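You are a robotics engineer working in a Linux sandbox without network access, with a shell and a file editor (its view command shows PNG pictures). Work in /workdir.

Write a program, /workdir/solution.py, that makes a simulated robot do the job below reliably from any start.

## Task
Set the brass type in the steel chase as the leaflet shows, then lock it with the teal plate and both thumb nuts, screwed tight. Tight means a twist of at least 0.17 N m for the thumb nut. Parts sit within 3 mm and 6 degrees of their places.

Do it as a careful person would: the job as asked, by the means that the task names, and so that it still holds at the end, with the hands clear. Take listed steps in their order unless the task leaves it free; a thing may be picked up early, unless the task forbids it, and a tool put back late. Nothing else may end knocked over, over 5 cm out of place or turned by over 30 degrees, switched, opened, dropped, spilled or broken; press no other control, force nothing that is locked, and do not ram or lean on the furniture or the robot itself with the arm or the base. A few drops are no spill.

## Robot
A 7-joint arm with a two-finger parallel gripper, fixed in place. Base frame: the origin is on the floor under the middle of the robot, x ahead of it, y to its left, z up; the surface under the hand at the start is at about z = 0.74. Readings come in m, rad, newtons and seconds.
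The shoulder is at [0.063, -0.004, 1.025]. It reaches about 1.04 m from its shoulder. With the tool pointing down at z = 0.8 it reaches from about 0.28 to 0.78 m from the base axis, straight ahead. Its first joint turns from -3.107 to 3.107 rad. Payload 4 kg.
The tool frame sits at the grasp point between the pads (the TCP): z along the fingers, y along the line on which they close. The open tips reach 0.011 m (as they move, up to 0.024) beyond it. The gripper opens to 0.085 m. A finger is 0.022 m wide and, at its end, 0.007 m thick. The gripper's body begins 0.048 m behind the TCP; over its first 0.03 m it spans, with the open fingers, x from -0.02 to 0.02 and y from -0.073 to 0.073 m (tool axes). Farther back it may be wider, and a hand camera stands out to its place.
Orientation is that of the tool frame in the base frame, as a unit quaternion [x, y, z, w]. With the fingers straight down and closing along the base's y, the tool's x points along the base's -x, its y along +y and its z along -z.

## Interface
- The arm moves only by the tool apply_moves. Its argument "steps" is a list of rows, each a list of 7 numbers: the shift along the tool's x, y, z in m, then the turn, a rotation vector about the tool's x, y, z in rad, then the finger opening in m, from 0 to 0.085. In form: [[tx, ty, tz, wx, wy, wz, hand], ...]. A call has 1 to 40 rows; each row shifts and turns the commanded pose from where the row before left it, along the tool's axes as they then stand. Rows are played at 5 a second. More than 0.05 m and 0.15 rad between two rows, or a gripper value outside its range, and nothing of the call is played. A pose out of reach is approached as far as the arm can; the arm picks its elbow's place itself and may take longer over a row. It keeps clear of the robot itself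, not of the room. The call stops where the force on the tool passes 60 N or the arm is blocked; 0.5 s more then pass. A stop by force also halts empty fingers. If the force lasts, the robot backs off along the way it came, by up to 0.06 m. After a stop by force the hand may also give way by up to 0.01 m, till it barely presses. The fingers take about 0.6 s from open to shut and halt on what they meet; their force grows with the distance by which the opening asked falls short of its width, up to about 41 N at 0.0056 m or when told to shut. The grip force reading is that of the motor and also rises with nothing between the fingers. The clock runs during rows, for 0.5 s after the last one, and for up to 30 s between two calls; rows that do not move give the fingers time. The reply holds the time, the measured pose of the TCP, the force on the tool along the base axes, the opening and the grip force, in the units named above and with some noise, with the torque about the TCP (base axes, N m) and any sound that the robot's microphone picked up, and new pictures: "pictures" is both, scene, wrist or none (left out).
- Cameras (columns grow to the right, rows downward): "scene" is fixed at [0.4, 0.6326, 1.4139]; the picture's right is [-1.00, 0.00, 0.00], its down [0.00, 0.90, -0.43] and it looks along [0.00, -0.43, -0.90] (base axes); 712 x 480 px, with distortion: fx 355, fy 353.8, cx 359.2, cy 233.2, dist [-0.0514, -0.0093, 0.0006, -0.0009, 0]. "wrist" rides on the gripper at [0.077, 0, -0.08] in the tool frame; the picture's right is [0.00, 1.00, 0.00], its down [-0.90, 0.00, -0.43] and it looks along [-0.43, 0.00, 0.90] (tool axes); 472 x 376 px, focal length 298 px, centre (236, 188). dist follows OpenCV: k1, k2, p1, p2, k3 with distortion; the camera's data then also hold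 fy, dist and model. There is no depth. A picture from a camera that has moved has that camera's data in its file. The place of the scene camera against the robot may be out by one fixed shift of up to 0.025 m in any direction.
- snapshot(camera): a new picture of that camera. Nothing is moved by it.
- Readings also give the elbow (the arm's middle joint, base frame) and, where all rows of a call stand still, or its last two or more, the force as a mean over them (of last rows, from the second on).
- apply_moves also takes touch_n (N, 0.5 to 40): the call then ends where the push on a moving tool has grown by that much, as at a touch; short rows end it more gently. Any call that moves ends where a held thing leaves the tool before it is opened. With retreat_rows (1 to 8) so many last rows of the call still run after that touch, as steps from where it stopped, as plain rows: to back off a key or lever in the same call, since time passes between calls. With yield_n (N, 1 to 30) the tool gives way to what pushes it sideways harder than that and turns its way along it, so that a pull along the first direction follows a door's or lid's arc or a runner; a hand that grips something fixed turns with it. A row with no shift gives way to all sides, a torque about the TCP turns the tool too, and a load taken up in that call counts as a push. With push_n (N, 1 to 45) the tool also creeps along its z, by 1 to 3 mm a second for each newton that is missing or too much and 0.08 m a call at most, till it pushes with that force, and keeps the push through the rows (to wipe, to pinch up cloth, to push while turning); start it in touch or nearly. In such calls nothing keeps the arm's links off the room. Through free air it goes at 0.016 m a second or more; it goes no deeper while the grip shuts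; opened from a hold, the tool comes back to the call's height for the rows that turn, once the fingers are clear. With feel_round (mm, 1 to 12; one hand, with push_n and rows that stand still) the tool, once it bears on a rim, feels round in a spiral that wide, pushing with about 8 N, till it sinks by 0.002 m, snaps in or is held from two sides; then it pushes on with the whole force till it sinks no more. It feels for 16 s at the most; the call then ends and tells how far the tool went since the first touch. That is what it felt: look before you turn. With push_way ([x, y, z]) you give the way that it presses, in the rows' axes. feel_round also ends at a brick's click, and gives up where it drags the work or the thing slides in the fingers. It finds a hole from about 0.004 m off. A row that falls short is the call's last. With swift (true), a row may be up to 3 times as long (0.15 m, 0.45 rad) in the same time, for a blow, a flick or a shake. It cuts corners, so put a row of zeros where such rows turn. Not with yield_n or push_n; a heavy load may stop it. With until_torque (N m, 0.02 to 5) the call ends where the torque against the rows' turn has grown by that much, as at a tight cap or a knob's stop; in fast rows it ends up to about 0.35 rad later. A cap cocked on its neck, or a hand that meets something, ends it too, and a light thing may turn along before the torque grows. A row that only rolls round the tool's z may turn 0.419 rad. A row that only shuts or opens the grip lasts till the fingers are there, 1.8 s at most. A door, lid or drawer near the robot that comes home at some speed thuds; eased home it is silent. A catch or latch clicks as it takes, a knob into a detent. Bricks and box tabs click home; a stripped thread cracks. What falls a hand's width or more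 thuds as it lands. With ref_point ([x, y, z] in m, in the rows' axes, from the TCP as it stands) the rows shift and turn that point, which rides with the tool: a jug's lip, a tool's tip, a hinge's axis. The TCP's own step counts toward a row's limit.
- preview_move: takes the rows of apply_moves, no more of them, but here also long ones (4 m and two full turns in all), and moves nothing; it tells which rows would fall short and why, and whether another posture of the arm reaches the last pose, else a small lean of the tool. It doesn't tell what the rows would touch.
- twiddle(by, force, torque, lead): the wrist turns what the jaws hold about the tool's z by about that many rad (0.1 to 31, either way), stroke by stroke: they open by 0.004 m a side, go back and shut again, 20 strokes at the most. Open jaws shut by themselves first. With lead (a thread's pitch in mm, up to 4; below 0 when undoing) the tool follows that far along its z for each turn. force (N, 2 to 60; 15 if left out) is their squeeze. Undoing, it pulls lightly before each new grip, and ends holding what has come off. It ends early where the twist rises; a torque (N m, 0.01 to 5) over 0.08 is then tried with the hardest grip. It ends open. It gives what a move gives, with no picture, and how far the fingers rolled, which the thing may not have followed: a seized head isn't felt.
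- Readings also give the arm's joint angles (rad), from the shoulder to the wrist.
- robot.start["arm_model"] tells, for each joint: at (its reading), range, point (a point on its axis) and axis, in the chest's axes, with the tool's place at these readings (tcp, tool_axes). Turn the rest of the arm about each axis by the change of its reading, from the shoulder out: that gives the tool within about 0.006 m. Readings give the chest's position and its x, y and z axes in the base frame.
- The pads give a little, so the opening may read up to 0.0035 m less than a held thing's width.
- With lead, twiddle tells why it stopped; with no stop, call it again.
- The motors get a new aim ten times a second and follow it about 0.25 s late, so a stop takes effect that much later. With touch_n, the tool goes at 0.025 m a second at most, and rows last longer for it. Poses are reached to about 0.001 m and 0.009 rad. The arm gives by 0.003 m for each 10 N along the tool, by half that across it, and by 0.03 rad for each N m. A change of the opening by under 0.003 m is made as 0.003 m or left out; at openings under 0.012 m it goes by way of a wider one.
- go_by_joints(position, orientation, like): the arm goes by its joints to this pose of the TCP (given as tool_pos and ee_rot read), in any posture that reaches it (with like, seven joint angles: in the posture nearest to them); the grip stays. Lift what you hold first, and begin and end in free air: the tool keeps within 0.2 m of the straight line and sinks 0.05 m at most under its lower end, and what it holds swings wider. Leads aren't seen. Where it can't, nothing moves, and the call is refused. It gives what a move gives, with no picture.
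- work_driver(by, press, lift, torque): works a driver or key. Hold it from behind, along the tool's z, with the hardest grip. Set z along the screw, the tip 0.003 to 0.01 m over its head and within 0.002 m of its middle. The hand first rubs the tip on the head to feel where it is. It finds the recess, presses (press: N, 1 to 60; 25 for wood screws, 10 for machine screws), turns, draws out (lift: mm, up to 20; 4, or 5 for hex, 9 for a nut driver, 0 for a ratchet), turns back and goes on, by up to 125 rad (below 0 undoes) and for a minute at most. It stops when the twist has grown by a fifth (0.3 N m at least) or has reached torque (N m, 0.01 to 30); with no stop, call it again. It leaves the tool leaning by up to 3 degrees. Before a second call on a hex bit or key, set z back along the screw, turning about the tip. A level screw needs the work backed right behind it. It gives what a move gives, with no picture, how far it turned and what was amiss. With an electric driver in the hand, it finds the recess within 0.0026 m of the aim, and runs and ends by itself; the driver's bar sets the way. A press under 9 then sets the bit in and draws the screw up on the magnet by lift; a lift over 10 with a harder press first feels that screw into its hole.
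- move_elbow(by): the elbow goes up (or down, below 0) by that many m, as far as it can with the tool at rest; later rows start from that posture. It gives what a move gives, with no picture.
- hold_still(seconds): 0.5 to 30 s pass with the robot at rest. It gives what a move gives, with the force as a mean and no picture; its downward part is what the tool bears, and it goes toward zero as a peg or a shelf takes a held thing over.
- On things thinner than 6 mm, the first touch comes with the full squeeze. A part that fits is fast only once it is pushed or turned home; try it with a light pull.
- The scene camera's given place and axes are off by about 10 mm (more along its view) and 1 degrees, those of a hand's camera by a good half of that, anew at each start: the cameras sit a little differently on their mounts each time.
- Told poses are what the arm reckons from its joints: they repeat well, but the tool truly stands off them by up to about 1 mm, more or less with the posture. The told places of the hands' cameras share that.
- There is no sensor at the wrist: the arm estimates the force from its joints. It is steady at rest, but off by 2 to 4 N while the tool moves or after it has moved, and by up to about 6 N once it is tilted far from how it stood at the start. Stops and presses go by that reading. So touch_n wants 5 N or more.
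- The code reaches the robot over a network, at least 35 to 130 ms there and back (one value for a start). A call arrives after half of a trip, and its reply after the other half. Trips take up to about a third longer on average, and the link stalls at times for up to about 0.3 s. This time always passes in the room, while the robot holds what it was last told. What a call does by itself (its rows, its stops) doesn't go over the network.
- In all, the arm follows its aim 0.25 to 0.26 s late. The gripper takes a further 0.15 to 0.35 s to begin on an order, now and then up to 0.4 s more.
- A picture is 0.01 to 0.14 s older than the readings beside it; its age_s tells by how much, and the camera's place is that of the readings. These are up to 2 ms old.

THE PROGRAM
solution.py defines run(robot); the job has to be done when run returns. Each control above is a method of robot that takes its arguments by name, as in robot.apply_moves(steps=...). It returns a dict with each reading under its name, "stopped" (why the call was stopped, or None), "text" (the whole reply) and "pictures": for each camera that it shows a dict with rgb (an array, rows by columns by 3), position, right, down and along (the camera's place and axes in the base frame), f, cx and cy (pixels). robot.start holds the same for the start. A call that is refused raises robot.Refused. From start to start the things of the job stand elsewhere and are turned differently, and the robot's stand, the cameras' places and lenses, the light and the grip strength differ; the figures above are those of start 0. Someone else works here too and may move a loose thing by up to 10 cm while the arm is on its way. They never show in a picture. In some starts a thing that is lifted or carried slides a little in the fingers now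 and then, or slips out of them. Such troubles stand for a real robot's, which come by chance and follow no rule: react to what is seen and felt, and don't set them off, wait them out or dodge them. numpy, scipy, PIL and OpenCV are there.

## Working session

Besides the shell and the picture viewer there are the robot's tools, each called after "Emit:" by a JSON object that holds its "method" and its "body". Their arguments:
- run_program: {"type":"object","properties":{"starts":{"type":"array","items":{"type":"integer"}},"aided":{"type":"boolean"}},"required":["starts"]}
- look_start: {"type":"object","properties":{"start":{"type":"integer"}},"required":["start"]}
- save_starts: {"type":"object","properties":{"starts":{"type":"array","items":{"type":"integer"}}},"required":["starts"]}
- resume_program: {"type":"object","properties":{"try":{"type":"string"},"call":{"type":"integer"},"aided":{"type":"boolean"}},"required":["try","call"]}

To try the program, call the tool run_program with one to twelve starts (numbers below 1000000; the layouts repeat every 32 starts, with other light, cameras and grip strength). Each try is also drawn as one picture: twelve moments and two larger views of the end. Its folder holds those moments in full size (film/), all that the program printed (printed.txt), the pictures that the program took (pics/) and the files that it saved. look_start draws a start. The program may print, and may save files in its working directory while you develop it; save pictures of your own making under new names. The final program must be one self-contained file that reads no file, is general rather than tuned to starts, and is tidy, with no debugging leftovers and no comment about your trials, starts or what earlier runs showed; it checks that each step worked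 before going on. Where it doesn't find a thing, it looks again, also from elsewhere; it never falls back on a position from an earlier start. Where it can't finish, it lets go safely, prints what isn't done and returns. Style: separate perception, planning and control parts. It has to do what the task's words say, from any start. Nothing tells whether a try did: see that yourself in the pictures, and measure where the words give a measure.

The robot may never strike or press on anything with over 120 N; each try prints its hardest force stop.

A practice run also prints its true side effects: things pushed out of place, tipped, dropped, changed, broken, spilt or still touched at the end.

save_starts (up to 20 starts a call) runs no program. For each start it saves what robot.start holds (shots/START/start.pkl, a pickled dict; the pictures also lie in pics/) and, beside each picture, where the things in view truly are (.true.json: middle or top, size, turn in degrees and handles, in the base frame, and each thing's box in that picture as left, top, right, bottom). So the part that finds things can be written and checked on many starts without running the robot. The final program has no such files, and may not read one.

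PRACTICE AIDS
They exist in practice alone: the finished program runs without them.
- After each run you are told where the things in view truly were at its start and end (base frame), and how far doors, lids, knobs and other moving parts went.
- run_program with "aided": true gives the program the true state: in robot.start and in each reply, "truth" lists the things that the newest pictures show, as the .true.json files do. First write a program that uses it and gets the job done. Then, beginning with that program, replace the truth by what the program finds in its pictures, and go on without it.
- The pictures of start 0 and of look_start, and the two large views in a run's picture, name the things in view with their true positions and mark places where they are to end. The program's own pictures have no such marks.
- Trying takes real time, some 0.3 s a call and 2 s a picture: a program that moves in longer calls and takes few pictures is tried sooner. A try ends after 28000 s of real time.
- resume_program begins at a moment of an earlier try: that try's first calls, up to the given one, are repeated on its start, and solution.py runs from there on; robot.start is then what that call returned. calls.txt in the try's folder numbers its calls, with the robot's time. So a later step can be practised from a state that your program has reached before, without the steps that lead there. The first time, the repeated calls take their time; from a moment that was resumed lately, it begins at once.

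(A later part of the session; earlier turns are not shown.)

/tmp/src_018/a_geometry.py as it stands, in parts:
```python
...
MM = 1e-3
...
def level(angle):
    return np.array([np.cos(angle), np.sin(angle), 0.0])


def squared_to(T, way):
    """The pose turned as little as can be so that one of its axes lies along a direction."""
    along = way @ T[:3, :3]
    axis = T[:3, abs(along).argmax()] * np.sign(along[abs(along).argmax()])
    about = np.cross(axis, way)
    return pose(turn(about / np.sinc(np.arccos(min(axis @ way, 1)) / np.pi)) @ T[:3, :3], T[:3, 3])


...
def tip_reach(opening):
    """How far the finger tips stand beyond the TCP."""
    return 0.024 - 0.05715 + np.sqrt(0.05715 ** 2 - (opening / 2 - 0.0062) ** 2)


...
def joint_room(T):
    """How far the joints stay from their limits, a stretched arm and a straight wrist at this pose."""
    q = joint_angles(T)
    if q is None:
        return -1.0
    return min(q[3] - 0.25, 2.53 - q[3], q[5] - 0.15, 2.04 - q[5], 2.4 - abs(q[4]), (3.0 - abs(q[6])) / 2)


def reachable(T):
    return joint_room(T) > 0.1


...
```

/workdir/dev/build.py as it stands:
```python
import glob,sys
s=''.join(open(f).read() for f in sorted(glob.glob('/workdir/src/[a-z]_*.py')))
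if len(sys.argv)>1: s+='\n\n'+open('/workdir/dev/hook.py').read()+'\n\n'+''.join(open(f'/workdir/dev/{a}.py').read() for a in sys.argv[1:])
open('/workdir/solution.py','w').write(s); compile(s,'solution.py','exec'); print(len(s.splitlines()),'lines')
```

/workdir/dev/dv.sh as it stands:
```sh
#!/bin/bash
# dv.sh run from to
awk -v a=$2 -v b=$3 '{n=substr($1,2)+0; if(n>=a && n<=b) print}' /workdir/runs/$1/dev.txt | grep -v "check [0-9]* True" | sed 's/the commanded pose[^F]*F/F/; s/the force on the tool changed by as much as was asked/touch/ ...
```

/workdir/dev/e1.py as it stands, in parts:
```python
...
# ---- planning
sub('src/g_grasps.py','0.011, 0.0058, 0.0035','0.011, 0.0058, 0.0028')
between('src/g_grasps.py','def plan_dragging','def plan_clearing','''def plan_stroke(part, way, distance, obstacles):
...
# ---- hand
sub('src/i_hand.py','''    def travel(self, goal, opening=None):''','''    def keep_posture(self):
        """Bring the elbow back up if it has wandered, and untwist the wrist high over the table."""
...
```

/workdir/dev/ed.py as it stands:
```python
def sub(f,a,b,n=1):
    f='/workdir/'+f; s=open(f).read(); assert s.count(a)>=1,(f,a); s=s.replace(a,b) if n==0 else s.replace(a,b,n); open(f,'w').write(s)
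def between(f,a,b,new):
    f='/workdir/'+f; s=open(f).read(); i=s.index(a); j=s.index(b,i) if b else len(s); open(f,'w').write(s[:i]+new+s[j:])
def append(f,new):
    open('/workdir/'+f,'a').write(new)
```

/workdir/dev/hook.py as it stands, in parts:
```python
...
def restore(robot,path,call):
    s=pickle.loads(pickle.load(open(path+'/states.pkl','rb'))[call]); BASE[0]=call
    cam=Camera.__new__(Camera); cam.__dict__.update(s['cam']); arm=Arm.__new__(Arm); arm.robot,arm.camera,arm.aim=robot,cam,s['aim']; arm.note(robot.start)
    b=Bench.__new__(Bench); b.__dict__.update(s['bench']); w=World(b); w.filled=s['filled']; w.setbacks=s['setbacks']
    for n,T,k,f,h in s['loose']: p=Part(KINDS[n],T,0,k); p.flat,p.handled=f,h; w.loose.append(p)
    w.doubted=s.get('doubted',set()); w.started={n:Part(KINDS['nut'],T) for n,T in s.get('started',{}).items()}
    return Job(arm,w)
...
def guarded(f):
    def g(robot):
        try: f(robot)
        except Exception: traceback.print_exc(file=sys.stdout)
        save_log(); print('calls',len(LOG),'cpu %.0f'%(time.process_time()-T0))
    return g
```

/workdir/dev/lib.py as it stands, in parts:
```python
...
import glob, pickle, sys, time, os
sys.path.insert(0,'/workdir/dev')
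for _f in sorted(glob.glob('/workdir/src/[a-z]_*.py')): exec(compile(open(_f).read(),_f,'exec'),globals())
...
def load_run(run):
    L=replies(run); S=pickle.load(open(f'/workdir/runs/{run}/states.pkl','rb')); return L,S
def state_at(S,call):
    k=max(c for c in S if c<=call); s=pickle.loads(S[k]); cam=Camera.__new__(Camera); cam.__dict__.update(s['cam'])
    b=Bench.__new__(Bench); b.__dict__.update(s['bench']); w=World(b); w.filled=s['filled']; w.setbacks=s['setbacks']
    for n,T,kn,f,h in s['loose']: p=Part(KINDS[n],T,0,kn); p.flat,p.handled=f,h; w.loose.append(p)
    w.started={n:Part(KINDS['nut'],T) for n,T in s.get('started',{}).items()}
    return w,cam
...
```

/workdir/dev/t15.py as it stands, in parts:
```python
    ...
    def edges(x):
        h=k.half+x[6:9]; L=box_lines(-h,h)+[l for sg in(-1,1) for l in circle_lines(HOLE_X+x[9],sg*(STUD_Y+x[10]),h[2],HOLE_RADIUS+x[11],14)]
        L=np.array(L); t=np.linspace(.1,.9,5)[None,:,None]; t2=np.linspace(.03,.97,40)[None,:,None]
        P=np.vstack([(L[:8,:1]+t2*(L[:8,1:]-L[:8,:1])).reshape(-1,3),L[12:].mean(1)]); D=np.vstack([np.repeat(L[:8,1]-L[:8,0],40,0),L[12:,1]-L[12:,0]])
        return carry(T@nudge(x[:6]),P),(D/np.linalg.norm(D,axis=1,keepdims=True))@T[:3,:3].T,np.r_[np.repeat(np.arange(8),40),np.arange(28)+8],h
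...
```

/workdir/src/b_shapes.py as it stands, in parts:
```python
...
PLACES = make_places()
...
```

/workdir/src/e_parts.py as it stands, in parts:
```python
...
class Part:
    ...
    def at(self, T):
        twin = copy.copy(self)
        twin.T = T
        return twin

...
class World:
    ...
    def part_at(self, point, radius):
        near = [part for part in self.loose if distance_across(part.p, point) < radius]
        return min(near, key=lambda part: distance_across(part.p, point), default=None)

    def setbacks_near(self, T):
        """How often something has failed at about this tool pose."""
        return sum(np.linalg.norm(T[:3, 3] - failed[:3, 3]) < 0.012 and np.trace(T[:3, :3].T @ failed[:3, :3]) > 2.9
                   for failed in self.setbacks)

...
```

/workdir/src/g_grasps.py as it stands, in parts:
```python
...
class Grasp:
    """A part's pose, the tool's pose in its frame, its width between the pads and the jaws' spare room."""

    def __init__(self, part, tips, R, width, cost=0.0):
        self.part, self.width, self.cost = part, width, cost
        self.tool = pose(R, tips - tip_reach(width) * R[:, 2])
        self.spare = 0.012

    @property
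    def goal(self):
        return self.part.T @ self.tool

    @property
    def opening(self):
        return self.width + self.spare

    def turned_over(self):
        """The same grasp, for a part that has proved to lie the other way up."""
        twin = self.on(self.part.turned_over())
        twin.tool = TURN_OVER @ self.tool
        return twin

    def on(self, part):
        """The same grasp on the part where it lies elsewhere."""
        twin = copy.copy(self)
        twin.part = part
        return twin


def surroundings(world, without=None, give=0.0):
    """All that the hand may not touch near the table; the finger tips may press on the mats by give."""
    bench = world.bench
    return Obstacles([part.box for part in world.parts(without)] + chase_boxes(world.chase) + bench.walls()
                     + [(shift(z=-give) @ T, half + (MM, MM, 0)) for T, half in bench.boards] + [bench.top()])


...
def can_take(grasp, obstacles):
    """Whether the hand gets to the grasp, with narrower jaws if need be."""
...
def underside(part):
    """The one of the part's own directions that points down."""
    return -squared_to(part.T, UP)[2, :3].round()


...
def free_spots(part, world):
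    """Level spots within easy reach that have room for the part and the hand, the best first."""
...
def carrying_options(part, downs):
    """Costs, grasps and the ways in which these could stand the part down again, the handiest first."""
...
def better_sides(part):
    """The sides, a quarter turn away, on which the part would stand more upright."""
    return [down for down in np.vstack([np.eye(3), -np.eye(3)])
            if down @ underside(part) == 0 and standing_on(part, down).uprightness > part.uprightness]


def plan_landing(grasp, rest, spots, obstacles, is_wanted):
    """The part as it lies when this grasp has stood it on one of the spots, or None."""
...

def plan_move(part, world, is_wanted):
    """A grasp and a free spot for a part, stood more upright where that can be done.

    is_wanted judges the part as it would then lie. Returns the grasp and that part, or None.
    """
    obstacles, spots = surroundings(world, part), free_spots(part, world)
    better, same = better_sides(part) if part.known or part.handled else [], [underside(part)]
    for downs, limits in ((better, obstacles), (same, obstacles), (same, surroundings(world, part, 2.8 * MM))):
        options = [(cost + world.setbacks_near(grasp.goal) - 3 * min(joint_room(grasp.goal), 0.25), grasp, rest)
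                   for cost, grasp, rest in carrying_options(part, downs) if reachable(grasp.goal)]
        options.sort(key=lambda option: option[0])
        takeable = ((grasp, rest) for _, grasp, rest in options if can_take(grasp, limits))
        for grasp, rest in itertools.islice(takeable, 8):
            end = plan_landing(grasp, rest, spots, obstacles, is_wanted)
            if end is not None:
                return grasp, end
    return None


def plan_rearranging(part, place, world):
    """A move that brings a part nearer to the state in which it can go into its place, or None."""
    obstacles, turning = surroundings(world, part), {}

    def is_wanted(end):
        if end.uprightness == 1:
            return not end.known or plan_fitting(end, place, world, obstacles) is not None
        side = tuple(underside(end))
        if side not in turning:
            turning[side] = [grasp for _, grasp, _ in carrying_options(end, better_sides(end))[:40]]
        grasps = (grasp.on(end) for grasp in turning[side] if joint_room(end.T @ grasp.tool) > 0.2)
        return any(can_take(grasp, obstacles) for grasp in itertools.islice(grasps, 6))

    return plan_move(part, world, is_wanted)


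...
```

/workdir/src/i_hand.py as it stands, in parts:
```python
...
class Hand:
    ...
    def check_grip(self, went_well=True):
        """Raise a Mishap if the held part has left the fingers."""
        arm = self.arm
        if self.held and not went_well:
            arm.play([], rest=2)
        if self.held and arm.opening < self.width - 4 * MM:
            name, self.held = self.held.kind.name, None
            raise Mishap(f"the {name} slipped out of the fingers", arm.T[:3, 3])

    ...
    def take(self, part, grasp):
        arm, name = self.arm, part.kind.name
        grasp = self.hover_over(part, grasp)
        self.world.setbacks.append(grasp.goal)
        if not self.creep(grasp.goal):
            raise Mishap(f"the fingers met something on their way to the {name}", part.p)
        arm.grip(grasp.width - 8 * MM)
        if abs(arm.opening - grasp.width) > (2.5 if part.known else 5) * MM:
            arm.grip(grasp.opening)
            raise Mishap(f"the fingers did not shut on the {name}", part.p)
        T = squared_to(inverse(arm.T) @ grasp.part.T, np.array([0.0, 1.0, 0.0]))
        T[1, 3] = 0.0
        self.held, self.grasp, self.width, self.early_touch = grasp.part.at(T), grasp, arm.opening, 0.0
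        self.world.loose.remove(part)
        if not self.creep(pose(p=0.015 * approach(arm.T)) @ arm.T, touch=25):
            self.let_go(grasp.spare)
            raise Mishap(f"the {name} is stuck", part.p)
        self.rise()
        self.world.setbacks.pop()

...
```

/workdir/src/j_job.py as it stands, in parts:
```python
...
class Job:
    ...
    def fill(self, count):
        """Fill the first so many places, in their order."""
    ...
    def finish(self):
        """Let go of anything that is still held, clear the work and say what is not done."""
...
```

```bash
cd /workdir; cp -r src /tmp/src_023; python3 - <<'E'
import sys; sys.path.insert(0,'/workdir/dev')
from ed import *
g='src/g_grasps.py'
sub(g,'''        self.spare = 0.012

''','''        self.spare = 0.012
        self.excess = 0.0

''')
sub(g,'''    """A part's pose, the tool's pose in its frame, its width between the pads and the jaws' spare room."""
''','''    """A part's pose, the tool's pose in its frame, its width between the pads and the jaws' spare room.

    excess is what the part is wider than that where the pads meet its edges rather than its faces.
    """
''')
sub(g,"        return self.width + self.spare\n","        return self.width + self.excess + self.spare\n")
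between(g,"def plan_move(part, world, is_wanted):","def plan_rearranging(",'''def edge_options(part):
    """As carrying_options, for a part that stands on a corner: level pads take it by its edges."""
    options = []
    for normal in part.T[:3, :3].T:
        if 0.15 < abs(normal[2]) < 0.7:
            across = level(np.arctan2(normal[1], normal[0]))
            twin = part.at(squared_to(part.T, across))
            twin.known = False
            for cost, grasp, rest in carrying_options(twin, [underside(twin)]):
                if abs(grasp.goal[:3, 1] @ across) > 0.99:
                    grasp.excess = max(abs(across @ part.T[:3, :3]) @ part.kind.size - grasp.width, 0.0)
                    options.append((cost + 100 * grasp.excess, grasp, rest))
    return options


def ways_to_carry(part, world):
    """Lists of carrying options with the obstacles that they have to heed, from the best kind to the last resort."""
    obstacles = surroundings(world, part)
    if part.known or part.handled:
        yield carrying_options(part, better_sides(part)), obstacles
    as_it_lies = carrying_options(part, [underside(part)])
    yield as_it_lies, obstacles
    yield as_it_lies, surroundings(world, part, 2.8 * MM)
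    if part.kind.name != "plate":
        yield edge_options(part), obstacles


def plan_move(part, world, is_wanted):
    """A grasp and a free spot for a part, stood more upright where that can be done.

    is_wanted judges the part as it would then lie. Returns the grasp and that part, or None.
    """
    obstacles, spots = surroundings(world, part), free_spots(part, world)
    for options, limits in ways_to_carry(part, world):
        options = [(cost + world.setbacks_near(grasp.goal) - 3 * min(joint_room(grasp.goal), 0.25), grasp, rest)
                   for cost, grasp, rest in options if reachable(grasp.goal)]
        options.sort(key=lambda option: option[0])
        takeable = ((grasp, rest) for _, grasp, rest in options if can_take(grasp, limits))
        for grasp, rest in itertools.islice(takeable, 8):
            end = plan_landing(grasp, rest, spots, obstacles, is_wanted)
            if end is not None:
                return grasp, end
    return None


''')
h='src/i_hand.py'
sub(h,"        if self.held and arm.opening < self.width - 4 * MM:","        if self.held and arm.opening < arm.aim + 2.5 * MM:")
sub(h,"        if abs(arm.opening - grasp.width) > (2.5 if part.known else 5) * MM:\n",
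"        slack = (2.5 if grasp.part.known else 4.7) * MM\n        if not -slack < arm.opening - grasp.width < slack + grasp.excess:\n")
E
cat dev/ed.py; cat > dev/t72.py <<'E'
from lib import *
L,S=load_run('023_start50')
for k in [k for k in sorted(S) if 497<k<620]:
    w,cam=state_at(S,k); P=w.part_at(np.array([.475,.043,0]),.02); t=time.time()
    m=plan_rearranging(P,PLACES[8][1],w)
    print(k,P.kind.name,P.p,np.degrees(P.tilt).round(),m and (m[0].goal[:3,3],m[0].goal[:3,2],m[0].goal[:3,1],m[0].goal[2,3]-tip_reach(.02),m[0].width,round(m[0].excess,4),m[0].spare,m[1].p),round(time.time()-t,1))
E
cd dev; python3 t72.py
```

```text
def sub(f,a,b,n=1):
    f='/workdir/'+f; s=open(f).read(); assert s.count(a)>=1,(f,a); s=s.replace(a,b) if n==0 else s.replace(a,b,n); open(f,'w').write(s)
def between(f,a,b,new):
    f='/workdir/'+f; s=open(f).read(); i=s.index(a); j=s.index(b,i) if b else len(s); open(f,'w').write(s[:i]+new+s[j:])
def append(f,new):
    open('/workdir/'+f,'a').write(new)
498 O [0.473 0.045 0.765] 136.0 (array([0.478, 0.042, 0.787]), array([-0.237,  0.14 , -0.961]), array([-0.51, -0.86,  0.  ]), np.float64(0.7635202529398405), np.float64(0.02), np.float64(0.011), 0.015, array([0.614, 0.135, 0.752])) 2.2
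506 O [0.473 0.045 0.765] 136.0 (array([0.478, 0.042, 0.787]), array([-0.237,  0.14 , -0.961]), array([-0.51, -0.86,  0.  ]), np.float64(0.7635202529398405), np.float64(0.02), np.float64(0.011), 0.015, array([0.614, 0.135, 0.752])) 2.1
516 O [0.473 0.045 0.765] 136.0 (array([0.478, 0.042, 0.787]), array([-0.237,  0.14 , -0.961]), array([-0.51, -0.86,  0.  ]), np.float64(0.7635202529398405), np.float64(0.02), np.float64(0.011), 0.015, array([0.614, 0.135, 0.752])) 2.1
535 K [0.476 0.043 0.762] 90.0 (array([0.476, 0.043, 0.785]), array([ 0.,  0., -1.]), array([ 0.009, -1.   , -0.   ]), np.float64(0.7616240279734703), np.float64(0.0184), 0.0, 0.015, array([0.614, 0.135, 0.75 ])) 0.3
556 O [0.473 0.045 0.765] 137.0 (array([0.475, 0.044, 0.788]), array([-0.23 ,  0.135, -0.964]), array([-0.507, -0.862,  0.   ]), np.float64(0.7643852004216629), np.float64(0.02), np.float64(0.0105), 0.015, array([0.614, 0.135, 0.752])) 2.0
575 O [0.473 0.045 0.765] 136.0 (array([0.478, 0.042, 0.788]), array([-0.231,  0.134, -0.964]), array([-0.5  , -0.866, -0.   ]), np.float64(0.7636962897827877), np.float64(0.02), np.float64(0.0109), 0.015, array([0.614, 0.135, 0.752])) 2.1
595 O [0.473 0.045 0.765] 137.0 (array([0.475, 0.044, 0.788]), array([-0.229,  0.135, -0.964]), array([-0.508, -0.861, -0.   ]), np.float64(0.7644927455480512), np.float64(0.02), np.float64(0.0106), 0.015, array([0.614, 0.135, 0.752])) 2.1
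614 O [0.473 0.045 0.765] 137.0 (array([0.475, 0.044, 0.788]), array([-0.23 ,  0.137, -0.963]), array([-0.512, -0.859,  0.   ]), np.float64(0.7643568679429656), np.float64(0.02), np.float64(0.0106), 0.015, array([0.614, 0.135, 0.752])) 2.1
```

```bash
cd /workdir/dev; cat > x_pluck.py <<'E'
def x(robot):
    job=restore(robot,'/workdir/runs/023_start50',498); MAXM[0]=4; w=job.world
    try: job.fill(9)
    except GiveUp as e: print(e)
    job.finish()
run=guarded(x)
E
python3 build.py x_pluck; sed -n 495,501p ../runs/023_start50/calls.txt | cut -c1-150
```

```text
2868 lines
495 955.0 s apply_moves
496 955.7 s apply_moves
497 957.9 s apply_moves
498 958.6 s apply_moves
499 967.4 s move_elbow
500 970.7 s apply_moves
501 971.5 s apply_moves
```

Emit:
{"method": "resume_program", "body": {"try": "023_start50", "call": 498, "aided": true}}

```text
start 50: the program ran to its end; ended at 1143 s after 86 calls; force stops 0; side effects: none; picture: runs/024_start50/film.png
truly, at the start (base frame, m): spacer block middle [0.425, -0.28, 0.756], turned -157.0 degrees; letter k die middle [0.578, 0.226, 0.758], turned -82.0 degrees; letter n die middle [0.502, 0.251, 0.758], turned -94.0 degrees; letter a die middle [0.523, 0.361, 0.752], turned -179.0 degrees; letter h die middle [0.473, 0.147, 0.758], turned -57.0 degrees; letter t die middle [0.417, 0.09, 0.752], turned -46.0 degrees; spacer block middle [0.508, -0.151, 0.75], turned -77.0 degrees; spacer block middle [0.508, -0.201, 0.756], turned -138.0 degrees; heart die middle [0.622, 0.24, 0.752], turned -103.0 degrees; letter u die middle [0.386, 0.155, 0.75], turned 91.0 degrees; letter o die middle [0.567, 0.297, 0.758], turned -48.0 degrees; letter y die middle [0.502, 0.195, 0.758], turned -83.0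 degrees; leaf die middle [0.451, 0.352, 0.752], turned -26.0 degrees; spacer block middle [0.435, -0.193, 0.756], turned 11.0 degrees; border die middle [0.495, -0.293, 0.758], turned -15.0 degrees; star die middle [0.516, 0.152, 0.758], turned -175.0 degrees
truly, at the end (base frame, m): spacer block middle [0.425, -0.28, 0.756], turned -157.0 degrees; letter k die middle [0.55, 0.03, 0.764], turned -90.0 degrees; letter n die middle [0.55, 0.011, 0.764], turned -90.0 degrees; letter a die middle [0.55, -0.009, 0.764], turned -90.0 degrees; letter h die middle [0.55, -0.029, 0.764], turned -90.0 degrees; letter t die middle [0.55, -0.048, 0.764], turned -90.0 degrees; spacer block middle [0.512, 0.046, 0.762], turned 90.0 degrees; spacer block middle [0.55, 0.046, 0.762], turned 90.0 degrees; heart die middle [0.512, 0.031, 0.764], turned -90.0 degrees; letter u die middle [0.386, 0.155, 0.75], turned 91.0 degrees; letter o die middle [0.566, 0.297, 0.758], turned -49.0 degrees; letter y die middle [0.5, 0.196, 0.758], turned -84.0 degrees; leaf die middle [0.451, 0.353, 0.752], turned -26.0 degrees; spacer block middle [0.55, -0.063, 0.762], turned 90.0 degrees; border die middle [0.495, -0.293, 0.758], turned -15.0 degrees; star die middle [0.513, 0.153, 0.758], turned -176.0 degrees
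Not in place: U, O, Y, leaf, spacer, border, star, border, plate, nut, nut
calls 87 cpu 16
```

```bash
cd /workdir; dev/dv.sh 024_start50 0 2000; cat src/a_geometry.py src/b_shapes.py
```

```text
#498 == place 8 heart cpu 1
#506 examine heart@[512 31 764] t0 -> None d 
#506 == place 8 heart cpu 3
#516 examine O?@[387 155 752] t180f -> U@[386 155 750] t90f d [-1.7 0.2 -1.5]
#516 == place 8 heart cpu 4
#525 examine O?@[473 45 765] t136 -> O?@[473 45 766] t135 d [-0.1 -0.2 0.7]
#528 hover [0. 0. 0.] [0. 0. 0.] lean 16 spare 15
#532 took w20.4 [-1.4 0. 0. ] [ 0. 0.1 -0. ] F [-2.2 2.6 -0.5]
#534 let go F [-2.7 0.6 -0.6] p [611.8 125. 770.2]
#536 put O?@[614 135 752] t180f lean 22
#536 == place 8 heart cpu 12
#546 examine O?@[614 135 752] t180f -> heart@[614 136 748] t90f d [-0. 1. -3.6]
#549 hover [-0. 0. 0.] [-0.2 -0. -0. ] lean 32 spare 7
#553 took w20.0 [-0.2 0. -0.2] [ 0. 0.1 -0. ] F [ 0.1 -1.3 -2.6]
#555 let go F [-1.8 -0.5 3.4] p [616.7 150.5 764.9]
#557 put heart@[614 171 752] t0f lean 57
#557 == place 8 heart cpu 14
#566 examine heart@[614 171 752] t0f -> heart@[613 171 752] t0f d [-1. 0. 0.]
#569 hover [-0. 0.3 -0. ] [-0. 0. -0.6] lean 0 spare 12
#573 took w20.0 [-0.1 0. 0.1] [-0. -0.1 -0. ] F [-1.3 0.8 -1.6]
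#575 bring hold [-0.2 -0. -1.1] [-0. 0. -0.] chase [ 0.3 -0. -0. ] [-0. -0. -0.1]
#580 let go F [-4.6 -0.7 4.6] p [512.7 27.4 786.8]
"""Set the brass type in the chase, lay the plate against it and screw both nuts tight.

Parts of this file: geometry and shapes, perception, planning, control, the job.
Lengths are in metres; poses are 4 x 4 matrices in the robot's base frame.
"""
import contextlib
import copy
import functools
import itertools

import cv2
import numpy as np
from scipy.spatial import cKDTree
from scipy.spatial.transform import Rotation

# =============================================================================
# Geometry
# =============================================================================

MM = 1e-3
UP = np.array([0.0, 0.0, 1.0])


def turn(vector):
    return Rotation.from_rotvec(vector).as_matrix()


def turn_vector(R):
    return Rotation.from_matrix(R).as_rotvec()


def rot_x(a):
    c, s = np.cos(a), np.sin(a)
    return np.array([[1, 0, 0], [0, c, -s], [0, s, c]])


def rot_y(a):
    c, s = np.cos(a), np.sin(a)
    return np.array([[c, 0, s], [0, 1, 0], [-s, 0, c]])


def rot_z(a):
    c, s = np.cos(a), np.sin(a)
    return np.array([[c, -s, 0], [s, c, 0], [0, 0, 1]])


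def wrap(angle):
    return (angle + np.pi) % (2 * np.pi) - np.pi


def pose(R=None, p=(0, 0, 0)):
    T = np.eye(4)
    T[:3, 3] = p
    if R is not None:
        T[:3, :3] = R
    return T


def shift(x=0.0, y=0.0, z=0.0):
    return pose(p=(x, y, z))


def nudge(step):
    """The pose of a shift and a rotation vector."""
    return pose(turn(step[3:6]), step[:3])


def inverse(T):
    return pose(T[:3, :3].T, -T[:3, :3].T @ T[:3, 3])


def carry(T, points):
    return np.asarray(points) @ T[:3, :3].T + T[:3, 3]


def heading(T):
    return np.arctan2(T[1, 0], T[0, 0])


def level(angle):
    return np.array([np.cos(angle), np.sin(angle), 0.0])


def squared_to(T, way):
    """The pose turned as little as can be so that one of its axes lies along a direction."""
    along = way @ T[:3, :3]
    axis = T[:3, abs(along).argmax()] * np.sign(along[abs(along).argmax()])
    about = np.cross(axis, way)
    return pose(turn(about / np.sinc(np.arccos(min(axis @ way, 1)) / np.pi)) @ T[:3, :3], T[:3, 3])


def distance_across(a, b):
    return np.hypot(a[0] - b[0], a[1] - b[1])


def box(low, high, T=np.eye(4)):
    """A box as the pose of its middle and its half sizes."""
    low, high = np.array(low, float), np.array(high, float)
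    return T @ pose(p=(low + high) / 2), abs(high - low) / 2


CORNERS = np.array(list(itertools.product((-1, 1), repeat=3)), float)


def pack(boxes):
    return np.array([T for T, _ in boxes]), np.array([half for _, half in boxes])


def gaps(Ta, half_a, Tb, half_b):
    """The gaps between pairs of boxes, along the axis that parts them best; below zero they overlap."""
    A, B = Ta[:, :3, :3].transpose(0, 2, 1), Tb[:, :3, :3].transpose(0, 2, 1)
    crossed = np.cross(A[:, :, None], B[:, None]).reshape(-1, 9, 3)
    sizes = np.linalg.norm(crossed, axis=2, keepdims=True)
    axes = np.concatenate([A, B, np.where(sizes > 0.05, crossed / (sizes + 1e-12), A[:, :1])], 1)
    apart = abs(axes @ (Tb[:, :3, 3:] - Ta[:, :3, 3:]))
    extents = abs(axes @ Ta[:, :3, :3]) @ half_a[..., None] + abs(axes @ Tb[:, :3, :3]) @ half_b[..., None]
    return (apart - extents).max((1, 2))


def hidden(points, eye, boxes):
    """Which points lie behind one of the boxes, seen from eye."""
    out = np.zeros(len(points), bool)
    for T, half in boxes:
        start = (points - T[:3, 3]) @ T[:3, :3]
        way = (eye - T[:3, 3]) @ T[:3, :3] - start
        way = np.where(abs(way) < 1e-12, 1e-12, way)
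        a, b = (3e-5 - half - start) / way, (half - 3e-5 - start) / way
        out |= np.maximum(np.minimum(a, b).max(1), 0) < np.minimum(np.maximum(a, b).min(1), 1)
    return out


def along_lines(lines, step):
    """Points on the lines, clear of their ends, with their directions and line numbers."""
    points, ways, numbers = [], [], []
    for k, (a, b) in enumerate(np.array(lines, float)):
        length = np.linalg.norm(b - a)
        margin = min(MM, length / 4)
        n = max(1, round((length - 2 * margin) / step))
        t = (margin + (np.arange(n) + 0.5) / n * (length - 2 * margin)) / length
        points.append(a + t[:, None] * (b - a))
        ways.append(np.tile((b - a) / length, (n, 1)))
        numbers += [k] * n
    return np.vstack(points), np.vstack(ways), np.array(numbers)


def loop_lines(loop, z):
    return [((*loop[i - 1], z), (*loop[i], z)) for i in range(len(loop))]


# =============================================================================
# Shapes: the robot
# =============================================================================

DOWN = np.diag([-1.0, 1.0, -1.0])
SHOULDER = np.array([0.06, 0.0, 1.0248])
UPPER_ARM, FOREARM, HAND = 0.4207, 0.3144, 0.3095
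WIDE_OPEN = 0.085
CAMERA_MOUNT = pose(np.array([[0, 1, 0], [-0.9029, 0, -0.4298], [-0.4298, 0, 0.9029]]).T, (0.0769, 0, -0.0795))
PAD_HALF, PAD_LENGTH = 0.011, 0.0374

# Knuckles, palm and wrist, the block on the palm's back, the camera and the housing above it.
HAND_BLOCKS = (((-0.02, -0.068, -0.1), (0.02, 0.068, -0.045)), ((-0.044, -0.044, -0.36), (0.044, 0.044, -0.078)),
               ((-0.058, -0.025, -0.145), (0, 0.025, -0.095)), ((0.04, -0.02, -0.125), (0.105, 0.02, -0.068)),
               ((0, -0.05, -0.185), (0.08, 0.05, -0.135)))


def tip_reach(opening):
    """How far the finger tips stand beyond the TCP."""
    return 0.024 - 0.05715 + np.sqrt(0.05715 ** 2 - (opening / 2 - 0.0062) ** 2)


def finger_boxes(opening, T=np.eye(4), margin=0.0):
    """Both fingers: pad, the rib behind it and the links above."""
    tip, m, boxes = tip_reach(opening), margin, []
    for s in (-1, 1):
        y = opening / 2
        boxes += [box((-PAD_HALF - m, s * (y - m / 3), tip - 0.04), (PAD_HALF + m, s * (y + 0.0075 + m), tip + m), T),
                  box((-0.008 - m, s * (y + 0.004), tip - 0.04), (0.008 + m, s * (y + 0.012 + m), tip - 0.007 + m), T),
                  box((-0.019 - m, s * (y - m / 3), tip - 0.09), (0.019 + m, s * (y + 0.032 + m), tip - 0.031 + m), T)]
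    return boxes


def hand_boxes(opening):
    return finger_boxes(opening) + [box(low, high) for low, high in HAND_BLOCKS]


def finger_lines(opening):
    """The edges of the pads that the wrist camera sees."""
    tip, lines = tip_reach(opening), []
    top, w = tip - PAD_LENGTH, PAD_HALF
    for s in (-1, 1):
        face, front, inner, outer = [s * (opening / 2 + d * MM) for d in (-0.42, 0, 0.8, 5.85)]
        lines += [((w, inner, top), (w, inner, tip - 0.004)), ((w, outer, top), (w, outer, tip - 0.004)),
                  ((w, inner, top), (w, outer, top)), ((-w, face, top), (-w, face, tip - 0.004)),
                  ((-0.007, face, tip), (0.007, face, tip)),
                  ((0.0095, front, tip - 0.0018), (0.0095, outer, tip - 0.0018))]
    return np.array(lines) + (0.7 * MM, 0, 0)


def joint_angles(T):
    """The joints for this tool pose with the elbow up, or None where it is out of reach."""
    wrist = T[:3, 3] - HAND * T[:3, 2] - SHOULDER
    d = np.linalg.norm(wrist)
    if not UPPER_ARM - FOREARM < d < UPPER_ARM + FOREARM:
        return None
    elbow = np.pi - np.arccos((UPPER_ARM ** 2 + FOREARM ** 2 - d * d) / (2 * UPPER_ARM * FOREARM))
    lift = np.arccos(wrist[2] / d) - np.arccos((UPPER_ARM ** 2 + d * d - FOREARM ** 2) / (2 * UPPER_ARM * d))
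    pan = np.arctan2(wrist[1], wrist[0])
    M = (rot_z(pan) @ rot_y(lift + elbow)).T @ T[:3, :3] @ np.diag([-1.0, -1.0, 1.0])
    return np.array([pan, lift, 0, elbow, -np.arctan2(M[1, 2], M[0, 2]), np.arccos(np.clip(M[2, 2], -1, 1)),
                     -np.arctan2(M[2, 1], -M[2, 0])])


def joint_room(T):
    """How far the joints stay from their limits, a stretched arm and a straight wrist at this pose."""
    q = joint_angles(T)
    if q is None:
        return -1.0
    return min(q[3] - 0.25, 2.53 - q[3], q[5] - 0.15, 2.04 - q[5], 2.4 - abs(q[4]), (3.0 - abs(q[6])) / 2)


def reachable(T):
    return joint_room(T) > 0.1


# =============================================================================
# Shapes: the chase (x along the channels from their closed end, z up from their floor)
# =============================================================================

TABLE_Z = 0.74
CHASE_BACK, RAIL_END, CHASE_END, CHASE_HALF = 0.0112, 0.1232, 0.1805, 0.0595
ROW_PITCH, CHANNEL, RAIL_HEIGHT, CHASE_BASE = 0.03775, 0.0215, 0.008, 0.012
CHASE_MIDDLE = ((CHASE_END - CHASE_BACK) / 2, 0, 0)
STUD_X, STUD_Y, STUD_RADIUS, STUD_HEIGHT = 0.1627, 0.03715, 0.003, 0.018


def chase_shape():
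    """The chase's edges and the boxes that it is made of."""
    ys = [-CHASE_HALF] + [k * ROW_PITCH + s * CHANNEL / 2 for k in (-1, 0, 1) for s in (-1, 1)] + [CHASE_HALF]
    top = [(-CHASE_BACK, ys[0])]
    for i in range(0, 8, 2):
        top += [(0, ys[i - 1]), (0, ys[i])] if i else []
        top += [(RAIL_END, ys[i]), (RAIL_END, ys[i + 1])]
    top += [(-CHASE_BACK, ys[-1])]
    apron = [(RAIL_END, ys[0]), (CHASE_END, ys[0]), (CHASE_END, ys[-1]), (RAIL_END, ys[-1])]
    lines = loop_lines(top, RAIL_HEIGHT) + loop_lines(top, -0.4 * MM)[2:-1] + loop_lines(apron, -0.7 * MM)[1:]
    boxes = [((-CHASE_BACK, ys[0], -CHASE_BASE), (CHASE_END, ys[-1], 0)),
             ((-CHASE_BACK, ys[0], -MM), (0, ys[-1], RAIL_HEIGHT))]
    boxes += [((-MM, ys[i], -MM), (RAIL_END, ys[i + 1], RAIL_HEIGHT)) for i in range(0, 8, 2)]
    return lines, boxes


CHASE_LINES, CHASE_BLOCKS = chase_shape()
STUD_BLOCKS = [((STUD_X - STUD_RADIUS, y - STUD_RADIUS, 0), (STUD_X + STUD_RADIUS, y + STUD_RADIUS, STUD_HEIGHT))
               for y in (STUD_Y, -STUD_Y)]
CHASE_EDGES = along_lines(CHASE_LINES, 3 * MM)


def chase_boxes(chase):
    return [box(low, high, chase) for low, high in CHASE_BLOCKS + STUD_BLOCKS]


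# =============================================================================
# Shapes: the parts (origin in the middle, x along the row, y glyph-up, z out of the face)
# =============================================================================

BRASS, WOOD, TEAL, FACE, GLYPH, BLACK, TABLE, MAT, RIM = range(9)
DEPTH, DIE_HEIGHT, RELIEF = 0.020, 0.023, 0.003
MAT_HEIGHT = 0.006
LEAFLET_WIDTH, LEAFLET_HEIGHT = 0.445, 0.33
PLATE_SIZE, HOLE_X, HOLE_RADIUS = (0.0538, 0.1159, 0.0098), 0.011, 0.00355
NUT_RADIUS, NUT_HEIGHT, NUT_WALL, BORE_RADIUS = 0.0121, 0.0117, 0.010, 0.0031
TURN_OVER = pose(rot_x(np.pi))


def arc(x, y, a, b, start, end, n):
    return [(x + a * np.cos(t), y + b * np.sin(t)) for t in np.radians(np.linspace(start, end, n))]


def mirrored(half):
    return half + [(-x, y) for x, y in half[::-1] if x]


def half_turned(half):
    return half + [(-x, -y) for x, y in half]


# The width of each die and the outlines of its glyph as it looks from above, in millimetres.
GLYPHS = {
    "K": (18.4, [[(7.8, -8), (7.8, 8), (4.3, 8), (4.3, 1.3), (-3.5, 8), (-7.8, 8), (-1.2, 1.2), (-7.8, -8),
                  (-3.8, -8), (1.6, -0.8), (4.3, -3), (4.3, -8)]]),
    "N": (19.9, [half_turned([(8.4, -8), (8.4, 8), (5.4, 8), (-5.1, -2.6), (-5.1, 8)])]),
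    "A": (19.7, [mirrored([(3.5, -4.7), (4.7, -8), (8.3, -8), (2.1, 8)]), [(-2.1, -1.3), (0, 4.3), (2.1, -1.3)]]),
    "H": (20.4, [mirrored([(5.3, -1.7), (5.3, -8), (8.7, -8), (8.7, 8), (5.3, 8), (5.3, 1.7)])]),
    "T": (16.3, [mirrored([(1.7, -8), (1.7, 4.7), (6.7, 4.7), (6.7, 8)])]),
    "U": (21.6, [arc(0, -1, 9.2, 7, 180, 360, 11) + [(9.2, 8), (5.8, 8)] + arc(0, -1, 5.8, 3.6, 360, 180, 9)
                 + [(-5.8, 8), (-9.2, 8)]]),
    "O": (20.8, [arc(0, 0, 8.9, 8, 0, 340, 18), arc(0, 0, 5.5, 4.8, 340, 0, 18)]),
    "Y": (18.9, [mirrored([(1.6, -8), (1.6, -1), (8.3, 8), (4.2, 8), (0, 2.3)])]),
    "heart": (15.9, [mirrored([(0, -6.3), (1.9, -3.8)] + arc(3.1, 2.6, 3.25, 4.1, -35, 150, 7) + [(0, 4)])]),
    "leaf": (17.6, [[(0.85, -7.9)] + arc(0, 1.9, 4.55, 6.4, -79, 259, 14) + [(-0.85, -7.9)],
                    [(-0.35, -3), (0.35, -3), (0.35, 5.5), (-0.35, 5.5)]]),
    "star": (17.9, [[(r * np.cos(t), r * np.sin(t) - 0.6)
                     for r, t in zip((7.9, 3.3) * 5, np.radians(90 + 36 * np.arange(10)))]]),
    "border": (52.4, [half_turned([(23, 0), (17.9, 5.15), (13.4, 0.7), (8.9, 5.15), (4.5, 0.7), (0, 5.15),
                                   (-4.5, 0.7), (-8.9, 5.15), (-13.4, 0.7), (-17.9, 5.15)])]),
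}


def face_points(low, high, step):
    """Points spread over the faces of a box, with their normals and areas."""
    low, high = np.array(low), np.array(high)
    points, normals, areas = [], [], []
    for axis, side in itertools.product(range(3), (-1, 1)):
        counts = np.where(np.arange(3) == axis, 1, np.ceil((high - low) / step)).astype(int)
        cells = (np.indices(counts).reshape(3, -1).T + 0.5) / counts
        cells[:, axis] = side > 0
        points.append(low + cells * (high - low))
        normals += [side * np.eye(3)[axis]] * len(cells)
        areas += [np.prod(np.delete(high - low, axis)) / len(cells)] * len(cells)
    return np.vstack(points), np.array(normals), np.array(areas)


def box_lines(low, high):
    loop = [(low[0], low[1]), (high[0], low[1]), (high[0], high[1]), (low[0], high[1])]
    return loop_lines(loop, high[2]) + loop_lines(loop, low[2]) + [((*p, low[2]), (*p, high[2])) for p in loop]


def circle_lines(x, y, z, radius, n):
    radius /= np.cos(np.pi / n)
    return loop_lines(arc(x, y, radius, radius, 0, 360 - 360 / n, n), z)


class Kind:
    """The shape and look of one kind of part.

    turns are the rotations that leave it as it was; rests are the ways in which it can lie on a face,
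    edge_rests those in which it can be wedged in a channel.
    """

    def __init__(self, name, size, material, glyph=None, turns=(np.eye(3),), rests=(np.eye(3),)):
        self.name, self.size, self.material = name, np.array(size), material
        self.glyph, self.turns, self.rests = glyph, turns, rests
        self.edge_rests = [rot_x(np.pi / 4) @ rest for rest in rests]
        self.half = self.size / 2
        self.body = (-self.half, self.half - RELIEF * UP * (glyph is not None))
        self.coarse_skin, self.fine_skin = [self.skin(max(self.size) ** 0.5 * k) for k in (0.036, 0.014)]
        self.edges, self.outline = [along_lines(lines, 1.2 * MM) for lines in (self.lines(), box_lines(*self.body))]

    def skin(self, step):
        points, normals, areas = face_points(*self.body, step)
        materials = np.full(len(points), self.material)
        if self.glyph is not None:
            materials[normals[:, 2] > 0] = FACE
        return points, normals, areas, materials

    def lines(self):
        lines = box_lines(*self.blocks()[0])
        for loop in self.glyph or []:
            lines += loop_lines(np.array(loop) * MM, self.half[2])
        return lines

    def blocks(self):
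        bevel = 0.2 * MM * (self.material == WOOD)
        return [(self.body[0] + bevel, self.body[1] - bevel)]


class Plate(Kind):
    def lines(self):
        return box_lines(*self.body) + [line for s in (-1, 1)
                                        for line in circle_lines(HOLE_X, s * STUD_Y, self.half[2], HOLE_RADIUS, 14)]


class Nut(Kind):
    def skin(self, step):
        points, normals, areas = face_points(self.body[0] + (NUT_HEIGHT - NUT_WALL) * UP, self.body[1], step)
        radii = np.hypot(points[:, 0], points[:, 1])
        wall = normals[:, 2] == 0
        normals[wall, :2] = points[wall, :2] / radii[wall, None]
        points[wall, :2] = normals[wall, :2] * NUT_RADIUS
        areas[wall] *= np.pi / 4
        keep = wall | ((radii < NUT_RADIUS) & (radii > BORE_RADIUS))
        return points[keep], normals[keep], areas[keep], np.full(keep.sum(), self.material)

    def lines(self):
        return circle_lines(0, 0, self.half[2], NUT_RADIUS, 36) + circle_lines(0, 0, self.half[2], BORE_RADIUS, 14)

    def blocks(self):
        return []


def make_kinds():
    same, half_turn = np.eye(3), rot_z(np.pi)
    on_sides = (same, rot_x(np.pi), rot_x(np.pi / 2), rot_x(-np.pi / 2), rot_y(np.pi / 2), rot_y(-np.pi / 2))
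    flips = (same, rot_x(np.pi), rot_y(np.pi), half_turn)
    kinds = [Kind(name, (width * MM, DEPTH, DIE_HEIGHT), BRASS, loops, rests=on_sides[:4 if name == "border" else 6])
             for name, (width, loops) in GLYPHS.items()]
    kinds += [Kind("spacer", (0.014, DEPTH, DEPTH), WOOD, turns=flips, rests=(same, rot_y(np.pi / 2))),
              Plate("plate", PLATE_SIZE, TEAL, turns=flips[:2]),
              Nut("nut", (2 * NUT_RADIUS, 2 * NUT_RADIUS, NUT_HEIGHT), BRASS,
                  turns=[rot_z(a) for a in np.radians(np.arange(0, 360, 20))])]
    kinds = {kind.name: kind for kind in kinds}
    for name in ("H", "N", "O", "border"):
        kinds[name].turns = (same, half_turn)
    return kinds


KINDS = make_kinds()

# The forme as the leaflet sets it: each row from the closed end of its channel on.
ROWS = (("spacer", "K", "N", "A", "H", "T", "spacer"),
        ("spacer", "heart", "U", "O", "Y", "leaf", "spacer"),
        ("border", "star", "border"))


def make_places():
    """Each kind of part with its pose in the chase, in the leaflet's order."""
    places = []
    for number, row in enumerate(ROWS):
        x = 0.0
        for kind in map(KINDS.get, row):
            places.append((kind, shift(x + kind.half[0], (1 - number) * ROW_PITCH, kind.half[2])))
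            x += kind.size[0]
    places.append((KINDS["plate"], shift(STUD_X - HOLE_X, 0, PLATE_SIZE[2] / 2)))
    return places + [(KINDS["nut"], shift(STUD_X, s * STUD_Y, PLATE_SIZE[2] + NUT_HEIGHT / 2)) for s in (1, -1)]


PLACES = make_places()
PLATE = sum(map(len, ROWS))
NUTS = (PLATE + 1, PLATE + 2)

# How far from its place a part may be seen: in a channel, and on the studs, which guide it sideways.
PLACE_SLACK, STUD_SLACK, PLACE_TURN = 2 * MM, np.array([3, 3, 2]) * MM, np.radians(5)
```

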